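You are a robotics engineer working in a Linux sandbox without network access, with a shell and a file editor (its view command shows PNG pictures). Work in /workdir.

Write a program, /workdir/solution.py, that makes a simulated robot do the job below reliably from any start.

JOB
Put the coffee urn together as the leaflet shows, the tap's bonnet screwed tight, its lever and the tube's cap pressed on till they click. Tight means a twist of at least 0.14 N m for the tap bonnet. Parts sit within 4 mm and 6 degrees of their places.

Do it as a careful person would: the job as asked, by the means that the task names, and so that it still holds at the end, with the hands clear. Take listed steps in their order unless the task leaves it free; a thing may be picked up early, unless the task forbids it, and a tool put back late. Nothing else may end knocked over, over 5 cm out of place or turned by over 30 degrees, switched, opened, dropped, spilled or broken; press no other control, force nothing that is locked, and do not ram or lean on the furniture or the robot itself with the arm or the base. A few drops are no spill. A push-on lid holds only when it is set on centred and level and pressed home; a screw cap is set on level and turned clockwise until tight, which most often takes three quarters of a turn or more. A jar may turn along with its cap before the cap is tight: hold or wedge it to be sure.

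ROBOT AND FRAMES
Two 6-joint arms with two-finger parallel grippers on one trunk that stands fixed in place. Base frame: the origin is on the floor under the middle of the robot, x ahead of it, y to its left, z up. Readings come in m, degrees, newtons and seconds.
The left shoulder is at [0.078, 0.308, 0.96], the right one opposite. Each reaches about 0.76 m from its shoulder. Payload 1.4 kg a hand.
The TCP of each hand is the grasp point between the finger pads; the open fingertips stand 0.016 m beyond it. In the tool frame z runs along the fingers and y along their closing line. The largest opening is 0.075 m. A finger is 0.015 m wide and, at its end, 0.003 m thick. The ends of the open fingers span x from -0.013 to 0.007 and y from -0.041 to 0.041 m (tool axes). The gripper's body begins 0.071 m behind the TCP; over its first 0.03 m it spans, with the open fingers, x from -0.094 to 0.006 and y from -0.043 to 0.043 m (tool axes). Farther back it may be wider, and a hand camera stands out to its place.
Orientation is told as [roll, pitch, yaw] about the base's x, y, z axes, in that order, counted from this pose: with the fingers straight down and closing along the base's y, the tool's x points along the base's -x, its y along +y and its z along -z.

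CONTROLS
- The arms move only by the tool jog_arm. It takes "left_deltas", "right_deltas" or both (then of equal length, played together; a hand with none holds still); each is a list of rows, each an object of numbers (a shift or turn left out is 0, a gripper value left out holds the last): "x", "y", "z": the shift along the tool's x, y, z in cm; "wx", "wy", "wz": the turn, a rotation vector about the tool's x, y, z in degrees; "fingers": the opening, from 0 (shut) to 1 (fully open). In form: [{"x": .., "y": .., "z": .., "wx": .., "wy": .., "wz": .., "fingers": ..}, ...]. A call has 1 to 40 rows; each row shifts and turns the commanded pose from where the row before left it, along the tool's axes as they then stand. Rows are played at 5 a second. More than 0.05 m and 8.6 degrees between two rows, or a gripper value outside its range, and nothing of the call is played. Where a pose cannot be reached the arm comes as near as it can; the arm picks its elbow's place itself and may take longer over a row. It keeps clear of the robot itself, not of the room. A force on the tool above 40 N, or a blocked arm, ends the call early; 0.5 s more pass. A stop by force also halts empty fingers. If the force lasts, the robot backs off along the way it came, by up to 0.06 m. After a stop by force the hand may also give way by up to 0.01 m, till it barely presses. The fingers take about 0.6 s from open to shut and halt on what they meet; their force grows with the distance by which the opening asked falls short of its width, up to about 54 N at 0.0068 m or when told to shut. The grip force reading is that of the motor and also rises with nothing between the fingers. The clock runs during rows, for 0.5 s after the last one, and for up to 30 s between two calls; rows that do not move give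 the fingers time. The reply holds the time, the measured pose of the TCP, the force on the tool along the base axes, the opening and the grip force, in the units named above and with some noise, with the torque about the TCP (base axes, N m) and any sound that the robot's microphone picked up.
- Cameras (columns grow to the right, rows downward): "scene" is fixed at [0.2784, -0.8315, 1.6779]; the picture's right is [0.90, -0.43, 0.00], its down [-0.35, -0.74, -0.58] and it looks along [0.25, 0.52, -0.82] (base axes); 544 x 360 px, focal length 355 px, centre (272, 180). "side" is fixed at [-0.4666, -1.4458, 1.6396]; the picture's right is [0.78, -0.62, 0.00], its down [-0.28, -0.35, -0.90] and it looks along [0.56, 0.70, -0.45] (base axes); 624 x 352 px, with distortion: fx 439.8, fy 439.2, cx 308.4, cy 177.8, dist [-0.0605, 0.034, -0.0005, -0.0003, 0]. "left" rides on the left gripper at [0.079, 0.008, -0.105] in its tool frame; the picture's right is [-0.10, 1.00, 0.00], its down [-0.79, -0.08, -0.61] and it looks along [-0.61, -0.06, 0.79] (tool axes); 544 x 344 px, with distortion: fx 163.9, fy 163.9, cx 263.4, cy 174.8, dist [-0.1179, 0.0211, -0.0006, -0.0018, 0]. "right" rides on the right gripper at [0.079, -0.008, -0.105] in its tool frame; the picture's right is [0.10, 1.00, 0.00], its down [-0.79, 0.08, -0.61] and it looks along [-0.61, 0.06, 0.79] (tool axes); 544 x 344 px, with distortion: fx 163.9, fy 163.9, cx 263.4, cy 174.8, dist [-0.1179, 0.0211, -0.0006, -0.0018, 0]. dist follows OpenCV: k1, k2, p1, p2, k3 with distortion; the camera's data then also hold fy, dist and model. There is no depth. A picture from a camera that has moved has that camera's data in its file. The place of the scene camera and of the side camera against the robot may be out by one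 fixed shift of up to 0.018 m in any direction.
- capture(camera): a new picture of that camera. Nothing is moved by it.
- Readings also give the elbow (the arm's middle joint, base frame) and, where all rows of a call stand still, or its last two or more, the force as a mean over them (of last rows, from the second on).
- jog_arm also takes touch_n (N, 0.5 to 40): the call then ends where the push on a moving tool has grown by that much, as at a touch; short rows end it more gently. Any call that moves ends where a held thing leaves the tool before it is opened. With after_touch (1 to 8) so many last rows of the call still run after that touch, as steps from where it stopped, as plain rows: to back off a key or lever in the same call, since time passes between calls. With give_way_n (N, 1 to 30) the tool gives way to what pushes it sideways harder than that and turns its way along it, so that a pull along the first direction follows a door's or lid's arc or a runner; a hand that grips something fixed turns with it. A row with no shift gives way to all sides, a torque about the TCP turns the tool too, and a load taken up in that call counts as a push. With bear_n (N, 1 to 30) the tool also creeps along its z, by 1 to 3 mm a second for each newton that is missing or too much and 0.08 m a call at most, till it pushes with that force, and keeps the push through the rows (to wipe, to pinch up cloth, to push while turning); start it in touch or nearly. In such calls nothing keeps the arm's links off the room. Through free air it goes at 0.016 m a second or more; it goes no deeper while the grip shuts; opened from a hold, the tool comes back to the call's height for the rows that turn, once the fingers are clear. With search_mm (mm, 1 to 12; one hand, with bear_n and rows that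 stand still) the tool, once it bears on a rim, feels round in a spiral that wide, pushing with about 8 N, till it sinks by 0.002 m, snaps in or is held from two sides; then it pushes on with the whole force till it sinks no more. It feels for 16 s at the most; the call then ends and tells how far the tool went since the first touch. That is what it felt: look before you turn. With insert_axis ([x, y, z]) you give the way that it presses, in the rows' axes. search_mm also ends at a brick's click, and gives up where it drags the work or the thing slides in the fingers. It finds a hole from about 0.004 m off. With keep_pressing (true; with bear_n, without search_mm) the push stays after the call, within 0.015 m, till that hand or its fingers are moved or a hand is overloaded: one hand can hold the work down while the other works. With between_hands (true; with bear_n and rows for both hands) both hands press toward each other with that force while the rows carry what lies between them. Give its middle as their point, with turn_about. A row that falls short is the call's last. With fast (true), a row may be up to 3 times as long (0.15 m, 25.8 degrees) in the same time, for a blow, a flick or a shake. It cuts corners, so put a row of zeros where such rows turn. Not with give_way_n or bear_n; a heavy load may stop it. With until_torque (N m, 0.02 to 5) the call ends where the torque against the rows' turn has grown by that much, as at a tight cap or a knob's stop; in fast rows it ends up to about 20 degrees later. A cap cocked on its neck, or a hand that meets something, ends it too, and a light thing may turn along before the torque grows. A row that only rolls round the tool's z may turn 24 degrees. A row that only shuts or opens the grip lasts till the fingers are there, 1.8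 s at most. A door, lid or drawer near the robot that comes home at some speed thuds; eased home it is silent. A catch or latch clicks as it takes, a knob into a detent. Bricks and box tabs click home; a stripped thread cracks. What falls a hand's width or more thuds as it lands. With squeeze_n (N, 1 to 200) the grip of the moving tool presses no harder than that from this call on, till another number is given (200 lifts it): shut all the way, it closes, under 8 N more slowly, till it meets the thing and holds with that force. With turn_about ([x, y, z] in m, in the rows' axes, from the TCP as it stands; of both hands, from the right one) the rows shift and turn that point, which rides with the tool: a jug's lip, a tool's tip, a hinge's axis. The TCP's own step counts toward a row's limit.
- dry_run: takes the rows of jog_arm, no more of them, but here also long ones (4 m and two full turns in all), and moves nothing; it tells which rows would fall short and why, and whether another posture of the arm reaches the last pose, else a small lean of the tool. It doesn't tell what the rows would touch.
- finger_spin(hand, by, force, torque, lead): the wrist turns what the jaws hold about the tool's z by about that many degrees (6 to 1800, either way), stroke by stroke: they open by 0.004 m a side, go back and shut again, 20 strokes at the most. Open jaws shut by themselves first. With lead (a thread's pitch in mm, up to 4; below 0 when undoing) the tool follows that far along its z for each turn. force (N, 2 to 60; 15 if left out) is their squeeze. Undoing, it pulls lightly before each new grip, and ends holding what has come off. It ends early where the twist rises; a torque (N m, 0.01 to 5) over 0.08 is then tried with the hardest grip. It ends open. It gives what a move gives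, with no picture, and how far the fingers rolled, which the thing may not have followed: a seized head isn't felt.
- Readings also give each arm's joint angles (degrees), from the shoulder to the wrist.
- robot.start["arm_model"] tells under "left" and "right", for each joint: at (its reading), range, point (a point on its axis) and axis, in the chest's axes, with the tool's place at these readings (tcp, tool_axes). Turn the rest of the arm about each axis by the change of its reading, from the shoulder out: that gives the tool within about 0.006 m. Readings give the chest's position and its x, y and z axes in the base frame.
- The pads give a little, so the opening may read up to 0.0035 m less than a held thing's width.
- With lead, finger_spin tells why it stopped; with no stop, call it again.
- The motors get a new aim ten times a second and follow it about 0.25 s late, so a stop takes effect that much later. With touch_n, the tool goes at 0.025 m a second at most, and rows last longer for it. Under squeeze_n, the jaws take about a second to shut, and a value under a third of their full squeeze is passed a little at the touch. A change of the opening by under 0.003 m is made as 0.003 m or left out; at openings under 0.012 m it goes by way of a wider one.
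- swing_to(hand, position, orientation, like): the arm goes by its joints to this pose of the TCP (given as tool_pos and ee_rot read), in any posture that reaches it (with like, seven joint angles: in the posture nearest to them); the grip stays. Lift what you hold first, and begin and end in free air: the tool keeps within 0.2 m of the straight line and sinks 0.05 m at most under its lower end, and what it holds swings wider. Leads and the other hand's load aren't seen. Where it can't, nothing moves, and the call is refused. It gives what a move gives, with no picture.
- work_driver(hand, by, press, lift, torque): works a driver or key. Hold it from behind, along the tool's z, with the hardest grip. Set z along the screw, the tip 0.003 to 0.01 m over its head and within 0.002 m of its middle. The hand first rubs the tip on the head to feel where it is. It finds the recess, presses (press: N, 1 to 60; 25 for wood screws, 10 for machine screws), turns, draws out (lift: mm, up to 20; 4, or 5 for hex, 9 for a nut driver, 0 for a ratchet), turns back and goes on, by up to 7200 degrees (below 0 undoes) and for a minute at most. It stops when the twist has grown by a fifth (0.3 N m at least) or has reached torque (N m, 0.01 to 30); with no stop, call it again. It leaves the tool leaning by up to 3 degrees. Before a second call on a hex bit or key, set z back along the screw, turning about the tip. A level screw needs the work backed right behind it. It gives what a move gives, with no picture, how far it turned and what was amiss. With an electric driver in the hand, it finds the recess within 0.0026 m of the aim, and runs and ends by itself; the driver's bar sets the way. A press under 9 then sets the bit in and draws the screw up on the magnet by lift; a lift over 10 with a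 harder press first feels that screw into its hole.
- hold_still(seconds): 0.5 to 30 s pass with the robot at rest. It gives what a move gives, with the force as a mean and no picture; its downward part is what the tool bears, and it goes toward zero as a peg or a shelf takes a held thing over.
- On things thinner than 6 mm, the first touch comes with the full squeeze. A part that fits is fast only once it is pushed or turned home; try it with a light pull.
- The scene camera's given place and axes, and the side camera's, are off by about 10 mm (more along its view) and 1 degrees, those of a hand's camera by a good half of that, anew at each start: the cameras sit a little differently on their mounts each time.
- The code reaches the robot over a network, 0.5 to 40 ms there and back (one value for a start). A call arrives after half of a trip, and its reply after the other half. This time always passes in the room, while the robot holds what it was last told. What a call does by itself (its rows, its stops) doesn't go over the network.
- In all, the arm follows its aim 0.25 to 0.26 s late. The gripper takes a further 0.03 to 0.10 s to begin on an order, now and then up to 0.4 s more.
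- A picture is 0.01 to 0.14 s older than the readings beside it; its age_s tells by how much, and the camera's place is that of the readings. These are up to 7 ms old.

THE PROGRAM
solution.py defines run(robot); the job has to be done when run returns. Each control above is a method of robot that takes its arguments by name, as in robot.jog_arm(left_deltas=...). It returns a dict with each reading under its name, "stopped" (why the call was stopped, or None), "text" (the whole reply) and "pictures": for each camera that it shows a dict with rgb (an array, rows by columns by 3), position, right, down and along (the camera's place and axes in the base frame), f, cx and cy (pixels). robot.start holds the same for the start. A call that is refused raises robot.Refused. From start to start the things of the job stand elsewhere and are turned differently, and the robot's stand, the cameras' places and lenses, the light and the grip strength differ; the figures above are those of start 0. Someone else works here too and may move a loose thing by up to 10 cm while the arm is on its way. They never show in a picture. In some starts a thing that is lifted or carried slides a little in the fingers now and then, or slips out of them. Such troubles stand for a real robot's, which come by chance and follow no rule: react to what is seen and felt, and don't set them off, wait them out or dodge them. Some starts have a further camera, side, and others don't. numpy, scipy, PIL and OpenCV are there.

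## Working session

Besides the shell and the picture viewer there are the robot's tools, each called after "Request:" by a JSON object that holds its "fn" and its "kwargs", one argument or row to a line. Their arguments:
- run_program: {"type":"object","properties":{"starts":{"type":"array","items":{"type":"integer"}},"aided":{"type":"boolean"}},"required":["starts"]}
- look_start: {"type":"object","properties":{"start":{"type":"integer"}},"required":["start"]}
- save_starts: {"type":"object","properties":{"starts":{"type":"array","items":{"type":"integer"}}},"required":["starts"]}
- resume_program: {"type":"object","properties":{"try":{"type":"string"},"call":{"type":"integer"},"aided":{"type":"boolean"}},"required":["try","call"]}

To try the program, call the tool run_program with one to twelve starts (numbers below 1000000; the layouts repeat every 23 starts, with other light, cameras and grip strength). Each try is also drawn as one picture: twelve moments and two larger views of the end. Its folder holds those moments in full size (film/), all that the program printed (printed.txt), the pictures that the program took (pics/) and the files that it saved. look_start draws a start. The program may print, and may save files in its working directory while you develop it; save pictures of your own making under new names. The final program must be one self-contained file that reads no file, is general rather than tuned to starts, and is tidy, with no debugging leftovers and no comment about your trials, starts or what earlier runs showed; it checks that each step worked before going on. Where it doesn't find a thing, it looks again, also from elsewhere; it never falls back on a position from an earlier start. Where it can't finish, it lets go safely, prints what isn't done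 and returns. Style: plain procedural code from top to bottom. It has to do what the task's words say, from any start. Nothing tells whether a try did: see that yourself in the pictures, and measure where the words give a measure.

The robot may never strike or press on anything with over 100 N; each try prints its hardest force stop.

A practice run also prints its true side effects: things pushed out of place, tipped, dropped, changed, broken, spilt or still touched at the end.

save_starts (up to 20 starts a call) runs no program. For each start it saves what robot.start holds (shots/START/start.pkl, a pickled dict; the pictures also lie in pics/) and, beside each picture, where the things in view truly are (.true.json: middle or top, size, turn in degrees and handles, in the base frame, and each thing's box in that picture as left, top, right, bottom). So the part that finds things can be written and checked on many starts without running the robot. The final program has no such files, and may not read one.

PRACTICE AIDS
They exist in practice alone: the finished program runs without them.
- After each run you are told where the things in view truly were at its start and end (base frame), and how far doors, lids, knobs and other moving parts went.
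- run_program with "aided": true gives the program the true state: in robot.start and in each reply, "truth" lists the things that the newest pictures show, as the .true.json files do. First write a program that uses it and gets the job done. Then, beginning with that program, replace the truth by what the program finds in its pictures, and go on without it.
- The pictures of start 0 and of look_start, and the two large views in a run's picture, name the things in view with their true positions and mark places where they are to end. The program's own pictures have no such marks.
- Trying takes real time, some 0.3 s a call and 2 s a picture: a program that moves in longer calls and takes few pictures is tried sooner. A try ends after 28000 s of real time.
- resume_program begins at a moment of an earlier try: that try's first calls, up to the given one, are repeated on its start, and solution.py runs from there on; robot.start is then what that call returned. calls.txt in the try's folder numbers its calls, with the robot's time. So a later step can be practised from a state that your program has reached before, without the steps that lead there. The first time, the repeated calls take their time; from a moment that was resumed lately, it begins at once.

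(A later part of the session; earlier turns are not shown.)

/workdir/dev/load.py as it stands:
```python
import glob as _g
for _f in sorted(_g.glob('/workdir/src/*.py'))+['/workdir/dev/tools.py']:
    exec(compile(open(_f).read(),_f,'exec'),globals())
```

Request:
{"fn": "run_program", "kwargs": {
  "starts": [3,18,21,30,7,16,28,31,5,8,26,41],
  "aided": true
}}

```text
start 3: the program ran to its end; ended at 1010 s after 487 calls; force stops 0; side effects: none; picture: runs/048_start3/film.png
truly, at the start (base frame, m): coffee urn middle [0.634, -0.005, 0.87], turned -96.0 degrees; tap plunger middle [0.399, 0.29, 0.789], turned -93.0 degrees; tap spring middle [0.396, 0.235, 0.77], turned -93.0 degrees; sight tube middle [0.39, 0.12, 0.831], turned -93.0 degrees; pump stem middle [0.343, -0.273, 0.835], turned 157.0 degrees; coffee basket middle [0.583, -0.282, 0.775], turned 83.0 degrees; spreader plate middle [0.437, -0.515, 0.748], turned 114.0 degrees; urn lid middle [0.729, 0.268, 0.764], turned -113.0 degrees; tap bonnet middle [0.363, -0.157, 0.749], turned 75.0 degrees; tap lever middle [0.393, 0.177, 0.788], turned -93.0 degrees; tube cap middle [0.481, -0.175, 0.752], turned -108.0 degrees; tap parts board middle [0.394, 0.205, 0.756], turned -93.0 degrees
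truly, at the end (base frame, m): coffee urn middle [0.58, -0.015, 0.87], turned -86.0 degrees; tap plunger middle [0.469, 0.266, 0.749], turned -99.0 degrees; tap spring middle [0.429, 0.207, 0.748], turned -91.0 degrees; sight tube middle [0.39, 0.12, 0.831], turned -93.0 degrees; pump stem middle [0.343, -0.273, 0.835], turned 157.0 degrees; coffee basket middle [0.583, -0.282, 0.775], turned 83.0 degrees; spreader plate middle [0.437, -0.515, 0.748], turned 114.0 degrees; urn lid middle [0.729, 0.268, 0.764], turned -113.0 degrees; tap bonnet middle [0.458, -0.024, 0.851], turned -148.0 degrees; tap lever middle [0.505, 0.22, 0.749], turned 56.0 degrees; tube cap middle [0.501, -0.205, 0.752], turned -116.0 degrees
Setback: dropped on purpose
Setback: the tap plunger has slipped out of the left hand
Setback: the tap plunger cannot be taken so that it goes in
Setback: the tap plunger cannot be taken so that it goes in
Setback: the tap plunger cannot be taken so that it goes in
Setback: dropped on purpose
Setback: the tap spring has slipped out of the left hand
Setback: the tap spring cannot be taken so that it goes in
Setback: the tap spring cannot be taken so that it goes in
Setback: the tap spring cannot be taken so that it goes in
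Setback: dropped on purpose
Setback: the tap bonnet has slipped out of the right hand
Setback: dropped on purpose
Setback: the tap lever has slipped out of the left hand
Setback: the tap lever cannot be taken so that it goes in
Setback: the tap lever cannot be taken so that it goes in
Setback: the tap lever cannot be taken so that it goes in
The urn is put together.

start 18: the program ran to its end; ended at 665 s after 391 calls; force stops 0; side effects: none; picture: runs/048_start18/film.png
truly, at the start (base frame, m): coffee urn middle [0.599, 0.055, 0.87], turned -97.0 degrees; tap plunger middle [0.401, 0.397, 0.789], turned -92.0 degrees; tap spring middle [0.399, 0.342, 0.77], turned -92.0 degrees; sight tube middle [0.394, 0.227, 0.831], turned -92.0 degrees; pump stem middle [0.605, -0.381, 0.835], turned 54.0 degrees; coffee basket middle [0.625, -0.209, 0.775], turned 30.0 degrees; spreader plate middle [0.429, -0.224, 0.748], turned 177.0 degrees; urn lid middle [0.709, 0.364, 0.764], turned 26.0 degrees; tap bonnet middle [0.496, 0.377, 0.749], turned -167.0 degrees; tap lever middle [0.396, 0.284, 0.788], turned -92.0 degrees; tube cap middle [0.391, -0.045, 0.752], turned -22.0 degrees; tap parts board middle [0.397, 0.312, 0.756], turned -92.0 degrees
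truly, at the end (base frame, m): coffee urn middle [0.599, 0.055, 0.87], turned -97.0 degrees; tap plunger middle [0.511, 0.258, 0.749], turned -19.0 degrees; sight tube middle [0.394, 0.227, 0.831], turned -92.0 degrees; pump stem middle [0.605, -0.381, 0.835], turned 54.0 degrees; coffee basket middle [0.625, -0.209, 0.775], turned 30.0 degrees; spreader plate middle [0.429, -0.224, 0.748], turned 177.0 degrees; urn lid middle [0.709, 0.364, 0.764], turned 26.0 degrees; tap bonnet middle [0.519, 0.38, 0.749], turned -69.0 degrees; tap lever middle [0.508, 0.327, 0.749], turned 79.0 degrees; tube cap middle [0.391, -0.045, 0.752], turned -22.0 degrees; tap parts board middle [0.397, 0.312, 0.756], turned -92.0 degrees
Setback: dropped on purpose
Setback: the tap plunger has slipped out of the left hand
Setback: the tap plunger cannot be taken so that it goes in
Setback: the tap plunger cannot be taken so that it goes in
Setback: the tap plunger cannot be taken so that it goes in
Setback: dropped on purpose
Setback: the tap spring has slipped out of the left hand
Setback: the tap spring cannot be taken so that it goes in
Setback: the tap spring cannot be taken so that it goes in
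Setback: the tap spring cannot be taken so that it goes in
Setback: the tap bonnet is not where it was
Setback: dropped on purpose
Setback: the tap bonnet has slipped out of the left hand
Setback: there is no free place for the tap bonnet
Setback: the tap bonnet did not go in
Setback: dropped on purpose
Setback: the tap lever has slipped out of the left hand
Setback: the tap lever cannot be taken so that it goes in
Setback: the tap lever cannot be taken so that it goes in
Setback: the tap lever cannot be taken so that it goes in
The urn is put together.

start 21: the program ran to its end; ended at 1027 s after 578 calls; force stops 0; side effects: none; picture: runs/048_start21/film.png
truly, at the start (base frame, m): coffee urn middle [0.583, -0.102, 0.87], turned -83.0 degrees; tap plunger middle [0.366, 0.252, 0.789], turned -89.0 degrees; tap spring middle [0.367, 0.197, 0.77], turned -89.0 degrees; sight tube middle [0.369, 0.082, 0.831], turned -89.0 degrees; pump stem middle [0.344, -0.273, 0.835], turned 27.0 degrees; coffee basket middle [0.604, -0.374, 0.775], turned -91.0 degrees; spreader plate middle [0.429, -0.541, 0.748], turned -81.0 degrees; urn lid middle [0.651, 0.167, 0.764], turned 89.0 degrees; tap bonnet middle [0.457, 0.359, 0.749], turned -88.0 degrees; tap lever middle [0.368, 0.139, 0.788], turned -89.0 degrees; tube cap middle [0.373, -0.11, 0.752], turned 47.0 degrees; tap parts board middle [0.367, 0.167, 0.756], turned -89.0 degrees
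truly, at the end (base frame, m): coffee urn middle [0.56, -0.084, 0.87], turned -98.0 degrees; tap plunger middle [0.501, 0.029, 0.749], turned -89.0 degrees; tap spring middle [0.492, -0.058, 0.748], turned 3.0 degrees; sight tube middle [0.362, 0.081, 0.831], turned -90.0 degrees; pump stem middle [0.344, -0.273, 0.835], turned 27.0 degrees; coffee basket middle [0.604, -0.374, 0.775], turned -91.0 degrees; spreader plate middle [0.429, -0.541, 0.748], turned -81.0 degrees; urn lid middle [0.651, 0.167, 0.764], turned 89.0 degrees; tap bonnet middle [0.438, -0.066, 0.851], turned 29.0 degrees; tap lever middle [0.19, 0.1, 0.057], turned 158.0 degrees; tube cap middle [0.373, -0.11, 0.752], turned 47.0 degrees
Setback: dropped on purpose
Setback: the tap plunger has slipped out of the left hand
Setback: the tap plunger cannot be taken so that it goes in
Setback: the tap plunger cannot be taken so that it goes in
Setback: the tap plunger cannot be taken so that it goes in
Setback: dropped on purpose
Setback: the tap spring has slipped out of the left hand
Setback: the tap spring is not where it was
Setback: the tap spring is not where it was
Setback: the tap spring cannot be taken so that it goes in
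Setback: dropped on purpose
Setback: the tap bonnet has slipped out of the left hand
Setback: the tap bonnet has slipped out of the right hand
Setback: dropped on purpose
Setback: the tap lever has slipped out of the left hand
Setback: the tap lever cannot be taken so that it goes in
Setback: the tap lever cannot be taken so that it goes in
Setback: the tap lever cannot be taken so that it goes in
The urn is put together.

start 30: the program ran to its end; ended at 1253 s after 839 calls; force stops 0; side effects: none; picture: runs/048_start30/film.png
truly, at the start (base frame, m): coffee urn middle [0.607, 0.006, 0.87], turned -87.0 degrees; tap plunger middle [0.405, 0.434, 0.789], turned -73.0 degrees; tap spring middle [0.421, 0.381, 0.77], turned -73.0 degrees; sight tube middle [0.454, 0.271, 0.831], turned -73.0 degrees; pump stem middle [0.516, -0.211, 0.835], turned 54.0 degrees; coffee basket middle [0.701, -0.264, 0.775], turned 140.0 degrees; spreader plate middle [0.556, -0.468, 0.748], turned 170.0 degrees; urn lid middle [0.63, 0.411, 0.764], turned -125.0 degrees; tap bonnet middle [0.534, 0.202, 0.749], turned 54.0 degrees; tap lever middle [0.438, 0.326, 0.788], turned -73.0 degrees; tube cap middle [0.399, 0.066, 0.752], turned -163.0 degrees; tap parts board middle [0.43, 0.352, 0.756], turned -73.0 degrees
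truly, at the end (base frame, m): coffee urn middle [0.606, 0.006, 0.87], turned -89.0 degrees; tap plunger middle [0.556, 0.481, 0.749], turned 168.0 degrees; sight tube middle [0.455, 0.271, 0.831], turned -73.0 degrees; pump stem middle [0.516, -0.211, 0.835], turned 54.0 degrees; coffee basket middle [0.701, -0.264, 0.775], turned 140.0 degrees; spreader plate middle [0.556, -0.468, 0.748], turned 170.0 degrees; urn lid middle [0.63, 0.411, 0.764], turned -125.0 degrees; tap bonnet middle [0.484, 0.004, 0.851], turned 128.0 degrees; tap lever middle [0.483, 0.159, 0.751], turned 142.0 degrees; tube cap middle [0.399, 0.066, 0.752], turned -163.0 degrees; tap parts board middle [0.43, 0.352, 0.756], turned -73.0 degrees
Setback: dropped on purpose
Setback: the tap plunger has slipped out of the left hand
Setback: the tap plunger cannot be taken so that it goes in
Setback: the tap plunger cannot be taken so that it goes in
Setback: the tap plunger cannot be taken so that it goes in
Setback: dropped on purpose
Setback: the tap spring has slipped out of the left hand
Setback: the tap spring cannot be taken so that it goes in
Setback: the tap spring cannot be taken so that it goes in
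Setback: the tap spring cannot be taken so that it goes in
Setback: dropped on purpose
Setback: the tap bonnet has slipped out of the left hand
Setback: the tap bonnet is not where it was
Setback: dropped on purpose
Setback: the tap lever has slipped out of the left hand
Setback: the tap lever did not go in
Setback: the tap lever did not go in
Setback: the tap lever did not go in
The urn is put together.

start 7: the program ran to its end; ended at 1257 s after 622 calls; force stops 0; side effects: urn tube on the floor; urn tube cap on the floor; picture: runs/048_start7/film.png
truly, at the start (base frame, m): coffee urn middle [0.607, 0.006, 0.87], turned -87.0 degrees; tap plunger middle [0.405, 0.434, 0.789], turned -73.0 degrees; tap spring middle [0.421, 0.381, 0.77], turned -73.0 degrees; sight tube middle [0.454, 0.271, 0.831], turned -73.0 degrees; pump stem middle [0.516, -0.211, 0.835], turned 54.0 degrees; coffee basket middle [0.701, -0.264, 0.775], turned 140.0 degrees; spreader plate middle [0.556, -0.468, 0.748], turned 170.0 degrees; urn lid middle [0.63, 0.411, 0.764], turned -125.0 degrees; tap bonnet middle [0.534, 0.202, 0.749], turned 54.0 degrees; tap lever middle [0.438, 0.326, 0.788], turned -73.0 degrees; tube cap middle [0.399, 0.066, 0.752], turned -163.0 degrees; tap parts board middle [0.43, 0.352, 0.756], turned -73.0 degrees
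truly, at the end (base frame, m): coffee urn middle [0.516, -0.01, 0.87], turned -87.0 degrees; tap plunger middle [0.405, 0.434, 0.789], turned -73.0 degrees; tap spring middle [0.421, 0.381, 0.77], turned -73.0 degrees; sight tube middle [1.071, -0.877, 0.006], turned 163.0 degrees; pump stem middle [0.673, -0.238, 0.839], turned 39.0 degrees; coffee basket middle [0.701, -0.264, 0.775], turned 140.0 degrees; spreader plate middle [0.556, -0.468, 0.748], turned 170.0 degrees; urn lid middle [0.63, 0.411, 0.764], turned -125.0 degrees; tap bonnet middle [0.534, 0.202, 0.749], turned 54.0 degrees; tap lever middle [0.438, 0.326, 0.788], turned -73.0 degrees; tube cap middle [-0.124, 2.373, 0.012], turned -22.0 degrees; tap parts board middle [0.43, 0.352, 0.756], turned -73.0 degrees
Setback: dropped on purpose
Setback: the sight tube has slipped out of the right hand
Setback: the sight tube is not found
Setback: the sight tube is not found
Setback: the sight tube is not found
Setback: dropped on purpose
Setback: the tube cap has slipped out of the right hand
Setback: the tube cap is not found
Setback: the tube cap is not found
Setback: the tube cap cannot be taken so that it goes in
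Setback: dropped on purpose
The urn is put together.

start 16: the program ran to its end; ended at 1930 s after 991 calls; force stops 0; side effects: urn stem on the floor; picture: runs/048_start16/film.png
truly, at the start (base frame, m): coffee urn middle [0.63, -0.061, 0.87], turned -88.0 degrees; tap plunger middle [0.431, 0.322, 0.789], turned -98.0 degrees; tap spring middle [0.423, 0.268, 0.77], turned -98.0 degrees; sight tube middle [0.406, 0.154, 0.831], turned -98.0 degrees; pump stem middle [0.456, -0.338, 0.835], turned 176.0 degrees; coffee basket middle [0.583, -0.345, 0.775], turned 0.0 degrees; spreader plate middle [0.473, -0.579, 0.748], turned 16.0 degrees; urn lid middle [0.66, 0.272, 0.764], turned -104.0 degrees; tap bonnet middle [0.405, -0.037, 0.749], turned 164.0 degrees; tap lever middle [0.414, 0.21, 0.788], turned -98.0 degrees; tube cap middle [0.379, -0.206, 0.752], turned -132.0 degrees; tap parts board middle [0.418, 0.238, 0.756], turned -98.0 degrees
truly, at the end (base frame, m): coffee urn middle [0.504, -0.076, 0.87], turned -77.0 degrees; tap plunger middle [0.431, 0.322, 0.789], turned -98.0 degrees; tap spring middle [0.423, 0.268, 0.77], turned -98.0 degrees; sight tube middle [0.545, -0.067, 0.808], turned 67.0 degrees; pump stem middle [0.054, -0.31, 0.095], turned 151.0 degrees; coffee basket middle [0.584, -0.345, 0.775], turned 0.0 degrees; spreader plate middle [0.473, -0.579, 0.748], turned 16.0 degrees; urn lid middle [0.66, 0.272, 0.764], turned -104.0 degrees; tap bonnet middle [0.405, -0.037, 0.749], turned 164.0 degrees; tap lever middle [0.414, 0.21, 0.788], turned -98.0 degrees; tube cap middle [0.623, -0.363, 0.759], turned 38.0 degrees
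Setback: dropped on purpose
Setback: the sight tube has slipped out of the right hand
Setback: the sight tube is not found
Setback: the sight tube is not found
Setback: the sight tube is not found
Setback: dropped on purpose
Setback: the tube cap has slipped out of the right hand
Setback: there is no free place for the tube cap
Setback: the tube cap did not go in
Setback: the right arm was stopped: stopped in row 13 (right hand): the held thing left the tool; the commanded pose is now the measured one
Setback: the tube cap has slipped out of the right hand
Setback: dropped on purpose
Setback: the pump stem has slipped out of the right hand
Setback: the pump stem is not found
Setback: the pump stem is not found
The urn is put together.

start 28: the program ran to its end; ended at 1122 s after 574 calls; force stops 0; side effects: none; picture: runs/048_start28/film.png
truly, at the start (base frame, m): coffee urn middle [0.665, 0.141, 0.87], turned 178.0 degrees; tap plunger middle [0.343, 0.416, 0.789], turned -86.0 degrees; tap spring middle [0.347, 0.361, 0.77], turned -86.0 degrees; sight tube middle [0.356, 0.246, 0.831], turned -86.0 degrees; pump stem middle [0.42, 0.14, 0.835], turned -131.0 degrees; coffee basket middle [0.597, -0.119, 0.775], turned 180.0 degrees; spreader plate middle [0.532, -0.34, 0.748], turned -81.0 degrees; urn lid middle [0.625, 0.467, 0.764], turned 94.0 degrees; tap bonnet middle [0.43, 0.251, 0.749], turned 78.0 degrees; tap lever middle [0.352, 0.303, 0.788], turned -86.0 degrees; tube cap middle [0.381, 0.0, 0.752], turned 27.0 degrees; tap parts board middle [0.35, 0.331, 0.756], turned -86.0 degrees
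truly, at the end (base frame, m): coffee urn middle [0.615, 0.144, 0.87], turned 170.0 degrees; tap plunger middle [0.343, 0.416, 0.789], turned -86.0 degrees; tap spring middle [0.347, 0.361, 0.77], turned -86.0 degrees; sight tube middle [0.412, 0.188, 0.746], turned 72.0 degrees; pump stem middle [0.608, 0.085, 0.883], turned -161.0 degrees; coffee basket middle [0.597, -0.119, 0.775], turned 180.0 degrees; spreader plate middle [0.532, -0.34, 0.748], turned -81.0 degrees; urn lid middle [0.625, 0.467, 0.764], turned 94.0 degrees; tap bonnet middle [0.43, 0.252, 0.749], turned 78.0 degrees; tap lever middle [0.352, 0.303, 0.788], turned -86.0 degrees; tube cap middle [0.522, 0.19, 0.99], turned 128.0 degrees; tap parts board middle [0.35, 0.331, 0.756], turned -86.0 degrees
Setback: dropped on purpose
Setback: the sight tube has slipped out of the left hand
Setback: the sight tube cannot be taken so that it goes in
Setback: the sight tube cannot be taken so that it goes in
Setback: the sight tube cannot be taken so that it goes in
Setback: dropped on purpose
Setback: the tube cap has slipped out of the left hand
Setback: dropped on purpose
Setback: the pump stem has slipped out of the left hand
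Setback: the pump stem is not found
Setback: the pump stem is not found
Setback: the pump stem is not found
The urn is put together.

start 31: the program ran to its end; ended at 283 s after 150 calls; force stops 0; side effects: urn tube is still touched; picture: runs/048_start31/film.png
truly, at the start (base frame, m): coffee urn middle [0.627, 0.124, 0.87], turned -177.0 degrees; tap plunger middle [0.36, 0.349, 0.789], turned -96.0 degrees; tap spring middle [0.354, 0.295, 0.77], turned -96.0 degrees; sight tube middle [0.341, 0.18, 0.831], turned -96.0 degrees; pump stem middle [0.487, -0.181, 0.835], turned 147.0 degrees; coffee basket middle [0.655, -0.182, 0.775], turned 114.0 degrees; spreader plate middle [0.461, -0.361, 0.748], turned 154.0 degrees; urn lid middle [0.606, 0.44, 0.764], turned 52.0 degrees; tap bonnet middle [0.43, 0.358, 0.749], turned 92.0 degrees; tap lever middle [0.348, 0.237, 0.788], turned -96.0 degrees; tube cap middle [0.404, 0.088, 0.752], turned -82.0 degrees; tap parts board middle [0.351, 0.265, 0.756], turned -96.0 degrees
truly, at the end (base frame, m): coffee urn middle [0.627, 0.124, 0.87], turned -177.0 degrees; tap plunger middle [0.36, 0.349, 0.789], turned -96.0 degrees; sight tube middle [0.232, 0.474, 1.024], turned 129.0 degrees; pump stem middle [0.487, -0.181, 0.835], turned 147.0 degrees; coffee basket middle [0.655, -0.182, 0.775], turned 114.0 degrees; spreader plate middle [0.461, -0.361, 0.748], turned 154.0 degrees; urn lid middle [0.606, 0.44, 0.764], turned 52.0 degrees; tap bonnet middle [0.43, 0.358, 0.749], turned 92.0 degrees; tap lever middle [0.348, 0.237, 0.788], turned -96.0 degrees; tube cap middle [0.404, 0.088, 0.752], turned -82.0 degrees; tap parts board middle [0.351, 0.265, 0.756], turned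 -96.0 degrees
Setback: dropped on purpose
Setback: the sight tube has slipped out of the left hand
Setback: the left hand was stopped: stopped in row 4 (left hand): the held thing left the tool; the commanded pose is now the measured one
Setback: the sight tube has slipped out of the left hand
Setback: the left arm has no room where it is to go
Setback: there is no free place for the sight tube
Setback: there is no free place for the sight tube
Setback: there is no free place for the sight tube
Setback: there is no free place for the sight tube
Setback: there is no free place for the sight tube
Setback: there is no free place for the sight tube
Setback: there is no free place for the sight tube
Setback: there is no free place for the sight tube
Setback: there is no free place for the sight tube
Setback: there is no free place for the sight tube
Setback: there is no free place for the sight tube
The urn is put together.

start 5: the program ran to its end; ended at 1307 s after 697 calls; force stops 0; side effects: urn basket was dropped, not set down; urn lid was dropped, not set down; urn spreader was dropped, not set down; picture: runs/048_start5/film.png
truly, at the start (base frame, m): coffee urn middle [0.665, 0.141, 0.87], turned 178.0 degrees; tap plunger middle [0.343, 0.416, 0.789], turned -86.0 degrees; tap spring middle [0.347, 0.361, 0.77], turned -86.0 degrees; sight tube middle [0.356, 0.246, 0.831], turned -86.0 degrees; pump stem middle [0.42, 0.14, 0.835], turned -131.0 degrees; coffee basket middle [0.597, -0.119, 0.775], turned 180.0 degrees; spreader plate middle [0.532, -0.34, 0.748], turned -81.0 degrees; urn lid middle [0.625, 0.467, 0.764], turned 94.0 degrees; tap bonnet middle [0.43, 0.251, 0.749], turned 78.0 degrees; tap lever middle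 [0.352, 0.303, 0.788], turned -86.0 degrees; tube cap middle [0.381, 0.0, 0.752], turned 27.0 degrees; tap parts board middle [0.35, 0.331, 0.756], turned -86.0 degrees
truly, at the end (base frame, m): 
Setback: the coffee urn is not where it was
Setback: dropped on purpose
Setback: the coffee basket has slipped out of the left hand
Setback: the coffee basket is not found
Setback: the coffee basket is not found
Setback: the coffee basket is not found
Setback: the right arm was stopped: stopped in row 6 (right hand): the held thing left the tool; the commanded pose is now the measured one
Setback: the spreader plate has slipped out of the right hand
Setback: dropped on purpose
Setback: the spreader plate has slipped out of the left hand
Setback: the spreader plate has slipped out of the left hand
Setback: dropped on purpose
Setback: the urn lid has slipped out of the left hand
The urn is put together.

start 8: the program ran to its end; ended at 624 s after 381 calls; force stops 0; side effects: none; picture: runs/048_start8/film.png
truly, at the start (base frame, m): coffee urn middle [0.627, 0.124, 0.87], turned -177.0 degrees; tap plunger middle [0.36, 0.349, 0.789], turned -96.0 degrees; tap spring middle [0.354, 0.295, 0.77], turned -96.0 degrees; sight tube middle [0.341, 0.18, 0.831], turned -96.0 degrees; pump stem middle [0.487, -0.181, 0.835], turned 147.0 degrees; coffee basket middle [0.655, -0.182, 0.775], turned 114.0 degrees; spreader plate middle [0.461, -0.361, 0.748], turned 154.0 degrees; urn lid middle [0.606, 0.44, 0.764], turned 52.0 degrees; tap bonnet middle [0.43, 0.358, 0.749], turned 92.0 degrees; tap lever middle [0.348, 0.237, 0.788], turned -96.0 degrees; tube cap middle [0.404, 0.088, 0.752], turned -82.0 degrees; tap parts board middle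 [0.351, 0.265, 0.756], turned -96.0 degrees
truly, at the end (base frame, m): coffee urn middle [0.514, 0.066, 0.87], turned -139.0 degrees; tap plunger middle [0.36, 0.349, 0.789], turned -96.0 degrees; sight tube middle [0.341, 0.18, 0.831], turned -96.0 degrees; pump stem middle [0.541, 0.033, 0.885], turned 169.0 degrees; coffee basket middle [0.541, 0.033, 0.937], turned 126.0 degrees; spreader plate middle [0.542, 0.033, 0.972], turned -137.0 degrees; urn lid middle [0.542, 0.033, 1.015], turned 32.0 degrees; tap bonnet middle [0.43, 0.358, 0.749], turned 92.0 degrees; tap lever middle [0.348, 0.237, 0.788], turned -96.0 degrees; tube cap middle [0.404, 0.088, 0.752], turned -82.0 degrees; tap parts board middle [0.351, 0.265, 0.756], turned -96.0 degrees
Setback: dropped on purpose
Setback: the coffee basket has slipped out of the right hand
Setback: the spreader plate is not where it was
Setback: dropped on purpose
Setback: the spreader plate has slipped out of the right hand
Setback: dropped on purpose
Setback: the urn lid has slipped out of the left hand
The urn is put together.

start 26: the program ran to its end; ended at 516 s after 349 calls; force stops 0; side effects: none; picture: runs/048_start26/film.png
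truly, at the start (base frame, m): coffee urn middle [0.634, -0.005, 0.87], turned -96.0 degrees; tap plunger middle [0.399, 0.29, 0.789], turned -93.0 degrees; tap spring middle [0.396, 0.235, 0.77], turned -93.0 degrees; sight tube middle [0.39, 0.12, 0.831], turned -93.0 degrees; pump stem middle [0.343, -0.273, 0.835], turned 157.0 degrees; coffee basket middle [0.583, -0.282, 0.775], turned 83.0 degrees; spreader plate middle [0.437, -0.515, 0.748], turned 114.0 degrees; urn lid middle [0.729, 0.268, 0.764], turned -113.0 degrees; tap bonnet middle [0.363, -0.157, 0.749], turned 75.0 degrees; tap lever middle [0.393, 0.177, 0.788], turned -93.0 degrees; tube cap middle [0.481, -0.175, 0.752], turned -108.0 degrees; tap parts board middle [0.394, 0.205, 0.756], turned -93.0 degrees
truly, at the end (base frame, m): coffee urn middle [0.521, -0.036, 0.87], turned -78.0 degrees; tap plunger middle [0.399, 0.29, 0.789], turned -93.0 degrees; sight tube middle [0.39, 0.12, 0.831], turned -93.0 degrees; pump stem middle [0.563, -0.027, 0.885], turned -153.0 degrees; coffee basket middle [0.563, -0.027, 0.937], turned 68.0 degrees; spreader plate middle [0.564, -0.027, 0.972], turned 171.0 degrees; urn lid middle [0.561, -0.026, 1.015], turned -152.0 degrees; tap bonnet middle [0.363, -0.157, 0.749], turned 75.0 degrees; tap lever middle [0.393, 0.177, 0.788], turned -93.0 degrees; tube cap middle [0.481, -0.175, 0.752], turned -108.0 degrees
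Setback: the right hand was stopped: stopped in row 4 (right hand): the held thing left the tool; the commanded pose is now the measured one
Setback: the pump stem has slipped out of the right hand
Setback: dropped on purpose
Setback: the coffee basket has slipped out of the right hand
Setback: dropped on purpose
Setback: the spreader plate has slipped out of the right hand
Setback: dropped on purpose
Setback: the urn lid has slipped out of the left hand
The urn is put together.

start 41: the program ran to its end; ended at 972 s after 522 calls; force stops 0; side effects: urn basket was dropped, not set down; urn lid was dropped, not set down; urn spreader was dropped, not set down; picture: runs/048_start41/film.png
truly, at the start (base frame, m): coffee urn middle [0.599, 0.055, 0.87], turned -97.0 degrees; tap plunger middle [0.401, 0.397, 0.789], turned -92.0 degrees; tap spring middle [0.399, 0.342, 0.77], turned -92.0 degrees; sight tube middle [0.394, 0.227, 0.831], turned -92.0 degrees; pump stem middle [0.605, -0.381, 0.835], turned 54.0 degrees; coffee basket middle [0.625, -0.209, 0.775], turned 30.0 degrees; spreader plate middle [0.429, -0.224, 0.748], turned 177.0 degrees; urn lid middle [0.709, 0.365, 0.764], turned 26.0 degrees; tap bonnet middle [0.496, 0.377, 0.749], turned -167.0 degrees; tap lever middle [0.396, 0.284, 0.788], turned -92.0 degrees; tube cap middle [0.391, -0.045, 0.752], turned -22.0 degrees; tap parts board middle [0.397, 0.312, 0.756], turned -92.0 degrees
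truly, at the end (base frame, m): coffee urn middle [0.474, 0.047, 0.87], turned -94.0 degrees; tap plunger middle [0.401, 0.397, 0.789], turned -92.0 degrees; tap spring middle [0.399, 0.342, 0.77], turned -92.0 degrees; sight tube middle [0.394, 0.227, 0.831], turned -92.0 degrees; pump stem middle [0.515, 0.044, 0.885], turned 91.0 degrees; coffee basket middle [0.515, 0.044, 0.937], turned 49.0 degrees; spreader plate middle [0.357, -0.054, 0.748], turned 12.0 degrees; urn lid middle [0.516, 0.045, 1.015], turned 12.0 degrees; tap bonnet middle [0.496, 0.377, 0.749], turned -167.0 degrees; tap lever middle [0.396, 0.284, 0.788], turned -92.0 degrees; tube cap middle [0.385, 0.182, 0.752], turned 160.0 degrees; tap parts board middle [0.397, 0.312, 0.756], turned -92.0 degrees
Setback: dropped on purpose
Setback: the coffee basket has slipped out of the right hand
Setback: dropped on purpose
Setback: the spreader plate has slipped out of the left hand
Setback: the spreader plate has slipped out of the right hand
Setback: the spreader plate is not where it was
Setback: the spreader plate is not where it was
Setback: dropped on purpose
Setback: the urn lid has slipped out of the left hand
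The urn is put together.
```

```bash
cd /workdir && wc -l src/*.py && cat dev/stub.sh && cat dev/build.sh && ls runs | tail -30 && cat solution.py | head -40
```

```text
  149 src/a_geometry.py
   65 src/b_shapes.py
  220 src/c_state.py
  256 src/d_vision.py
   87 src/d_vision2.py
  237 src/e_motion.py
  326 src/f_survey.py
  202 src/g_handle.py
  183 src/h_put.py
  117 src/i_urn.py
   89 src/j_main.py
 1931 total
#!/bin/bash
printf "exec(open('/workdir/dev/load.py').read())\nrun = full\n" > /workdir/solution.py
#!/bin/bash
cat /workdir/src/*.py > /workdir/solution.py; cd /workdir; python3 -c "import solution" && wc solution.py
046_start0
046_start1
046_start13
046_start14
046_start3
046_start5
047_start14
047_start15
047_start16
047_start17
047_start18
047_start19
047_start2
047_start20
047_start21
047_start24
047_start33
047_start9
048_start16
048_start18
048_start21
048_start26
048_start28
048_start3
048_start30
048_start31
048_start41
048_start5
048_start7
048_start8
exec(open('/workdir/dev/load.py').read())
def run(robot):
    k = start_number() % 3
    parts = [[PLUNGER, SPRING, BONNET, LEVER], [GLASS, CAP, STEM], [STEM, BASKET, SPREADER, LID]][k]
    dropping(robot, parts, parts[1:] if k == 2 else parts, (0.05, 0.9))
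```

```bash
cd /workdir && cat src/g_handle.py
```

```text
# ---------------------------------------------------------------- taking hold

# Where the pads hold a thing: height on its axis, its width there, how far beyond the TCP (mm); and the squeeze (N).
GRIPS = {PLUNGER: (48, 9.2, 9, 40), SPRING: (11.5, 16.6, 11, 50), BONNET: (11.5, 42.5, 11, 40), LEVER: (11, 19.4, 11, 50), GLASS: (169, 12, 10, 45),
         CAP: (16, 29.2, 8, 50), STEM: (181, 9.8, 7, 50), BASKET: (62, 18, 7, 50), SPREADER: (13.5, 31.5, 12, 40), LID: (41, 35, 9, 50)}
PITCHES, HEADINGS = np.r_[0:50:5, 50:65:2.5, 65:81:5], np.arange(0.0, 360, 10)


def grip(name, heading, pitch):
    """The tool's pose in the axes of a thing that it holds."""
    height, _, beyond, _ = GRIPS[name]
    return shift(z=height / 1000) @ pointing(heading, pitch) @ shift(0.002, 0, -beyond / 1000)


def all_holds(name):
    """By pitch and heading. A thing that lies may also be taken with the camera on its other side; the fingertips stay off the table."""
    pose = pose_of(name)
    tools = pose @ grip(name, HEADINGS[None, :], (np.r_[-PITCHES, PITCHES] if lies(pose) else PITCHES)[:, None])
    tips = carry(tools, np.array([[-0.005, 0, 0.016], [0.004, 0, 0.016]]))[..., 2].min(-1)
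    return inverse(pose) @ shift(z=np.maximum(carry(pose, SKINS[name])[:, 2].min() + 0.001 - tips, 0)) @ tools


def gape(name):
    """The opening with which the fingers go round a thing."""
    return GRIPS[name][1] / 1000 + 0.016


def backed(tool, distance):
    """The tool drawn back square to its closing line, half along the fingers and half upward."""
    return tool @ shift(*np.moveaxis(distance * unit(tool[..., 2, :3] * [1, 0, 1] - [0, 0, 1]), -1, 0))


def ease(hand, tools, solids, width):
    """How comfortably the arm passes through each row of tool poses: up to 2, and below 0 where it cannot."""
    q = aim(hand, tools)
    joints = slack(q).min(-1)
    merit, able = np.full(joints.shape, -1.0), joints > 3
    if able.any():
        balls = hand_balls(width)
        far = length(balls[:, :3]) > 0.045 + width / 4
        body, tips = (clearance(hand, q[able].reshape(-1, 6), solids, b).reshape(-1, q.shape[-2]).min(1) for b in (balls[far], balls[~far]))
        twist = (np.abs(q[able][:, 0, 4] - 90) + np.abs(q[able][:, 0, 5])) / 1000
        merit[able] = np.where((body > 0.004) & (tips > 0.001), np.minimum(joints[able] / 25, 1) + np.minimum(body / 0.025, 1) - twist, -1)
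    return merit


def ease_of_taking(hand, name, pose, holds):
    """For a thing that stands at this pose."""
    tools = pose @ holds
    return ease(hand, np.stack([tools, shift(z=0.035) @ tools, backed(tools, 0.045)], -3), room({name: pose}), gape(name))


def varied(merit):
    """After a setback, chance has a say among the good choices."""
    return merit + (merit > 0.5) * RANDOM.uniform(0, 0.15 * NOW["setbacks"], merit.shape)


def approach(hand, name, hold, width):
    """Go, looking twice on the way, till the open fingers stand round a thing."""
    def goal():
        return pose_of(name) @ hold

    park(OTHER[hand], 45)
    set_fingers(hand, width)
    views = aim(hand, np.array([backed(goal(), far) @ turn("y", -more) for far in (0.13, 0.1, 0.07) for more in (0, 15)] + [backed(goal(), 0.045)]))
    travel(hand, views[np.argmax(np.minimum(clearance(hand, views, room(), tool_balls(hand)), 0.02))])
    expect(hand, name)
    travel(hand, aim(hand, backed(goal(), 0.04)), 0.01)
    expect(hand, name)
    glide(hand, backed(goal(), 0.008))
    glide(hand, goal())


def seat_in_fingers(hand, name):
    """The pads have centred the thing and set it square to their closing line."""
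    hand_over(name, hand)
    HELD[hand], height = name, GRIPS[name][0] / 1000
    closing = POSE[name][1, :3]
    lean = unit(np.cross(UP, closing))
    centred = POSE[name] @ shift(z=height) @ nudge(np.r_[0, 0, 0, -closing[2] * lean]) @ shift(z=-height)
    centred[1, 3] = 0
    fixed = np.array([np.r_[closing, 0, 0, 0] / 0.0002, np.r_[0, 0, 0, lean] / 0.005])
    add_doubt(name, doubt(0.5, 0.5, 1, 0) + 400 * np.linalg.pinv(fixed.T @ fixed))
    correct(hand, name, centred, fixed.T @ fixed)


def holding(hand):
    return abs(1000 * opening(hand) - GRIPS[HELD[hand]][1] + 1) < 4


def check_hold(hand):
    """If the thing has slipped out, it is to be sought below the hand."""
    if not holding(hand):
        name = HELD[hand]
        ASTRAY.add(name)
        DROPPED.add(name)
        believe(name, upright(pose_of(name)), doubt(20, 0.3, 0.1, 0))
        let_go(hand, None)
        raise Trouble(f"the {name} has slipped out of the {hand} hand")


def take(hand, name, hold):
    approach(hand, name, hold, gape(name))
    set_fingers(hand, 0, squeeze_n=GRIPS[name][3])
    seat_in_fingers(hand, name)
    check_hold(hand)
    glide(hand, shift(z=0.035) @ tool_pose(hand), 0.012)
    check_hold(hand)
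    look(hand, name)


def let_go(hand, carrier):
    name = HELD.pop(hand)
    hand_over(name, carrier)
    set_fingers(hand, gape(name))
    slide(hand, backed(tool_pose(hand), 0.045))


def upright(pose):
    return standing(pose[0, 3], pose[1, 3], bearing(pose[:, 0]))


def place_for(hand, spots):
    """The pose for the held thing on the first of these spots that suits the hold: upright, or else on its side.
    The sight tube is too slender to stand."""
    name, solids = HELD[hand], room()
    for lean in (90, -90) if name == GLASS else (0,) if name in WIDE else (0, 90, -90):
        for drop, spot in [(drop, spot) for drop in (0, 0.008, 0.02, 0.04) for spot in spots[:40] if not drop or name in WIDE]:
            poses = spot @ turn("z", HEADINGS) @ rest(name, lean, 90 - bearing(POSE[name][1]))
            tools = shift(z=drop) @ poses @ inverse(POSE[name])
            merit = varied(ease(hand, np.stack([tools, shift(z=0.035) @ tools, backed(tools, 0.045)], -3), solids, gape(name)))
            merit[distances(solids, carry(shift(z=0.012) @ poses, SKINS[name])).min(1) < 0.01] = -1
            if merit.max() > 0.5:
                return poses[merit.argmax()], drop
    raise Trouble(f"there is no free place for the {name}")


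def set_down(hand, spots):
    name, (pose, drop) = HELD[hand], place_for(hand, spots)
    travel(hand, aim(hand, shift(z=drop + 0.035) @ pose @ inverse(POSE[name])))
    check_hold(hand)
    look(hand, name)
    glide(hand, shift(z=drop + 0.008) @ pose @ inverse(POSE[name]))
    lower(hand, shift(z=drop - 0.002) @ pose @ inverse(POSE[name]))
    let_go(hand, None)
    believe_resting(name, pose)
    expect(hand, name)


def free_spots(name, hands, keep_off=()):
    """Places on the table for a thing, the best first: far from all others and from the balls to keep off, and handy for these hands."""
    radius = length(SKINS[name][:, :2]).max()
    spots = standing(*np.mgrid[0:1:0.02, -1:1:0.02].reshape(2, -1))
    reach = np.array([length(spots[:, :2, 3] - shoulder(hand)[:2]) for hand in hands])
    usable = (on_table(spots[:, :3, 3]) > min(radius - 0.01, 0.045)) & (reach.min(0) > 0.27) & (reach.max(0) < 0.62)
    spots, reach = spots[usable], reach[:, usable]
    axis = spots[:, None, :3, 3] + UP * np.array([0.01, 0.06, 0.11])[:, None]
    others = solids_of({other: pose for other, pose in placed_things().items() if other != name})
    gap = distances(others, axis).min(1)
    for ball in keep_off:
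        gap = np.minimum(gap, length(axis - ball[:3]).min(1) - ball[3])
    gap -= max(radius + 0.012, 0.04)
    order = np.argsort(np.abs(reach - 0.44).max(0) - 4 * np.minimum(gap, 0.05))
    return spots[order[gap[order] > 0]]


def set_aside(name, also_for=(), keep_off=(), suits=lambda spot: True):
    """Move a thing to a free place that suits, where these hands can take it too. False if there is no way."""
    for hand in sorted(SIDE, key=lambda hand: length(pose_of(name)[:3, 3] - shoulder(hand))):
        taking = ease_of_taking(hand, name, pose_of(name), all_holds(name))
        spots = free_spots(name, {hand, *also_for}, keep_off)
        for k, spot in enumerate(spots[:12] if taking.max() > 0 else ()):
            merit = varied(np.minimum(taking, ease_of_taking(hand, name, spot, all_holds(name)).max(1, keepdims=True)) + 0.1 * taking)
            if merit.max() > 0.5 and suits(spot):
                take(hand, name, all_holds(name).reshape(-1, 4, 4)[merit.argmax()])
                set_down(hand, spots[k:])
                return True
    return False


def nearer_hand(name):
    return min(SIDE, key=lambda hand: length(pose_of(name)[:3, 3] - shoulder(hand)))


def stroke_lid_near():
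    """Stroke the lid a little toward the nearer hand: the fingertips catch at the foot of its dome. False if there is no way."""
    pose, hand = pose_of(LID), nearer_hand(LID)
    way = unit((shoulder(hand) - pose[:3, 3]) * [1, 1, 0])
    headings, pitches = np.reshape(np.meshgrid(np.arange(-30, 31, 10), PITCHES), (2, -1))
    holds = turn("z", bearing(way) - bearing(pose[:, 0])) @ shift(0.07, 0, 0.021) @ pointing(180 + headings, pitches) @ shift(-0.004, 0, -0.016)
    merit = ease_of_taking(hand, LID, pose, holds) - (pitches + np.abs(headings)) / 200
    if merit.max() < 0 or distances(room({LID: None}), carry(shift(*(0.015 * way + 0.012 * UP)) @ pose, SKINS[LID])).min() < 0.005:
        return False
    approach(hand, LID, holds[merit.argmax()], 0.014)
    lower(hand, shift(z=-0.007) @ tool_pose(hand))
    tow(hand, shift(*np.linspace(0 * way, 0.045 * way, 9).T) @ tool_pose(hand), -13)
    believe(LID, shift(*0.008 * way) @ pose_of(LID), doubt(5, 0.3, 0.1, 0))
    glide(hand, backed(tool_pose(hand), 0.07))
    expect(hand, LID)
    return True
```

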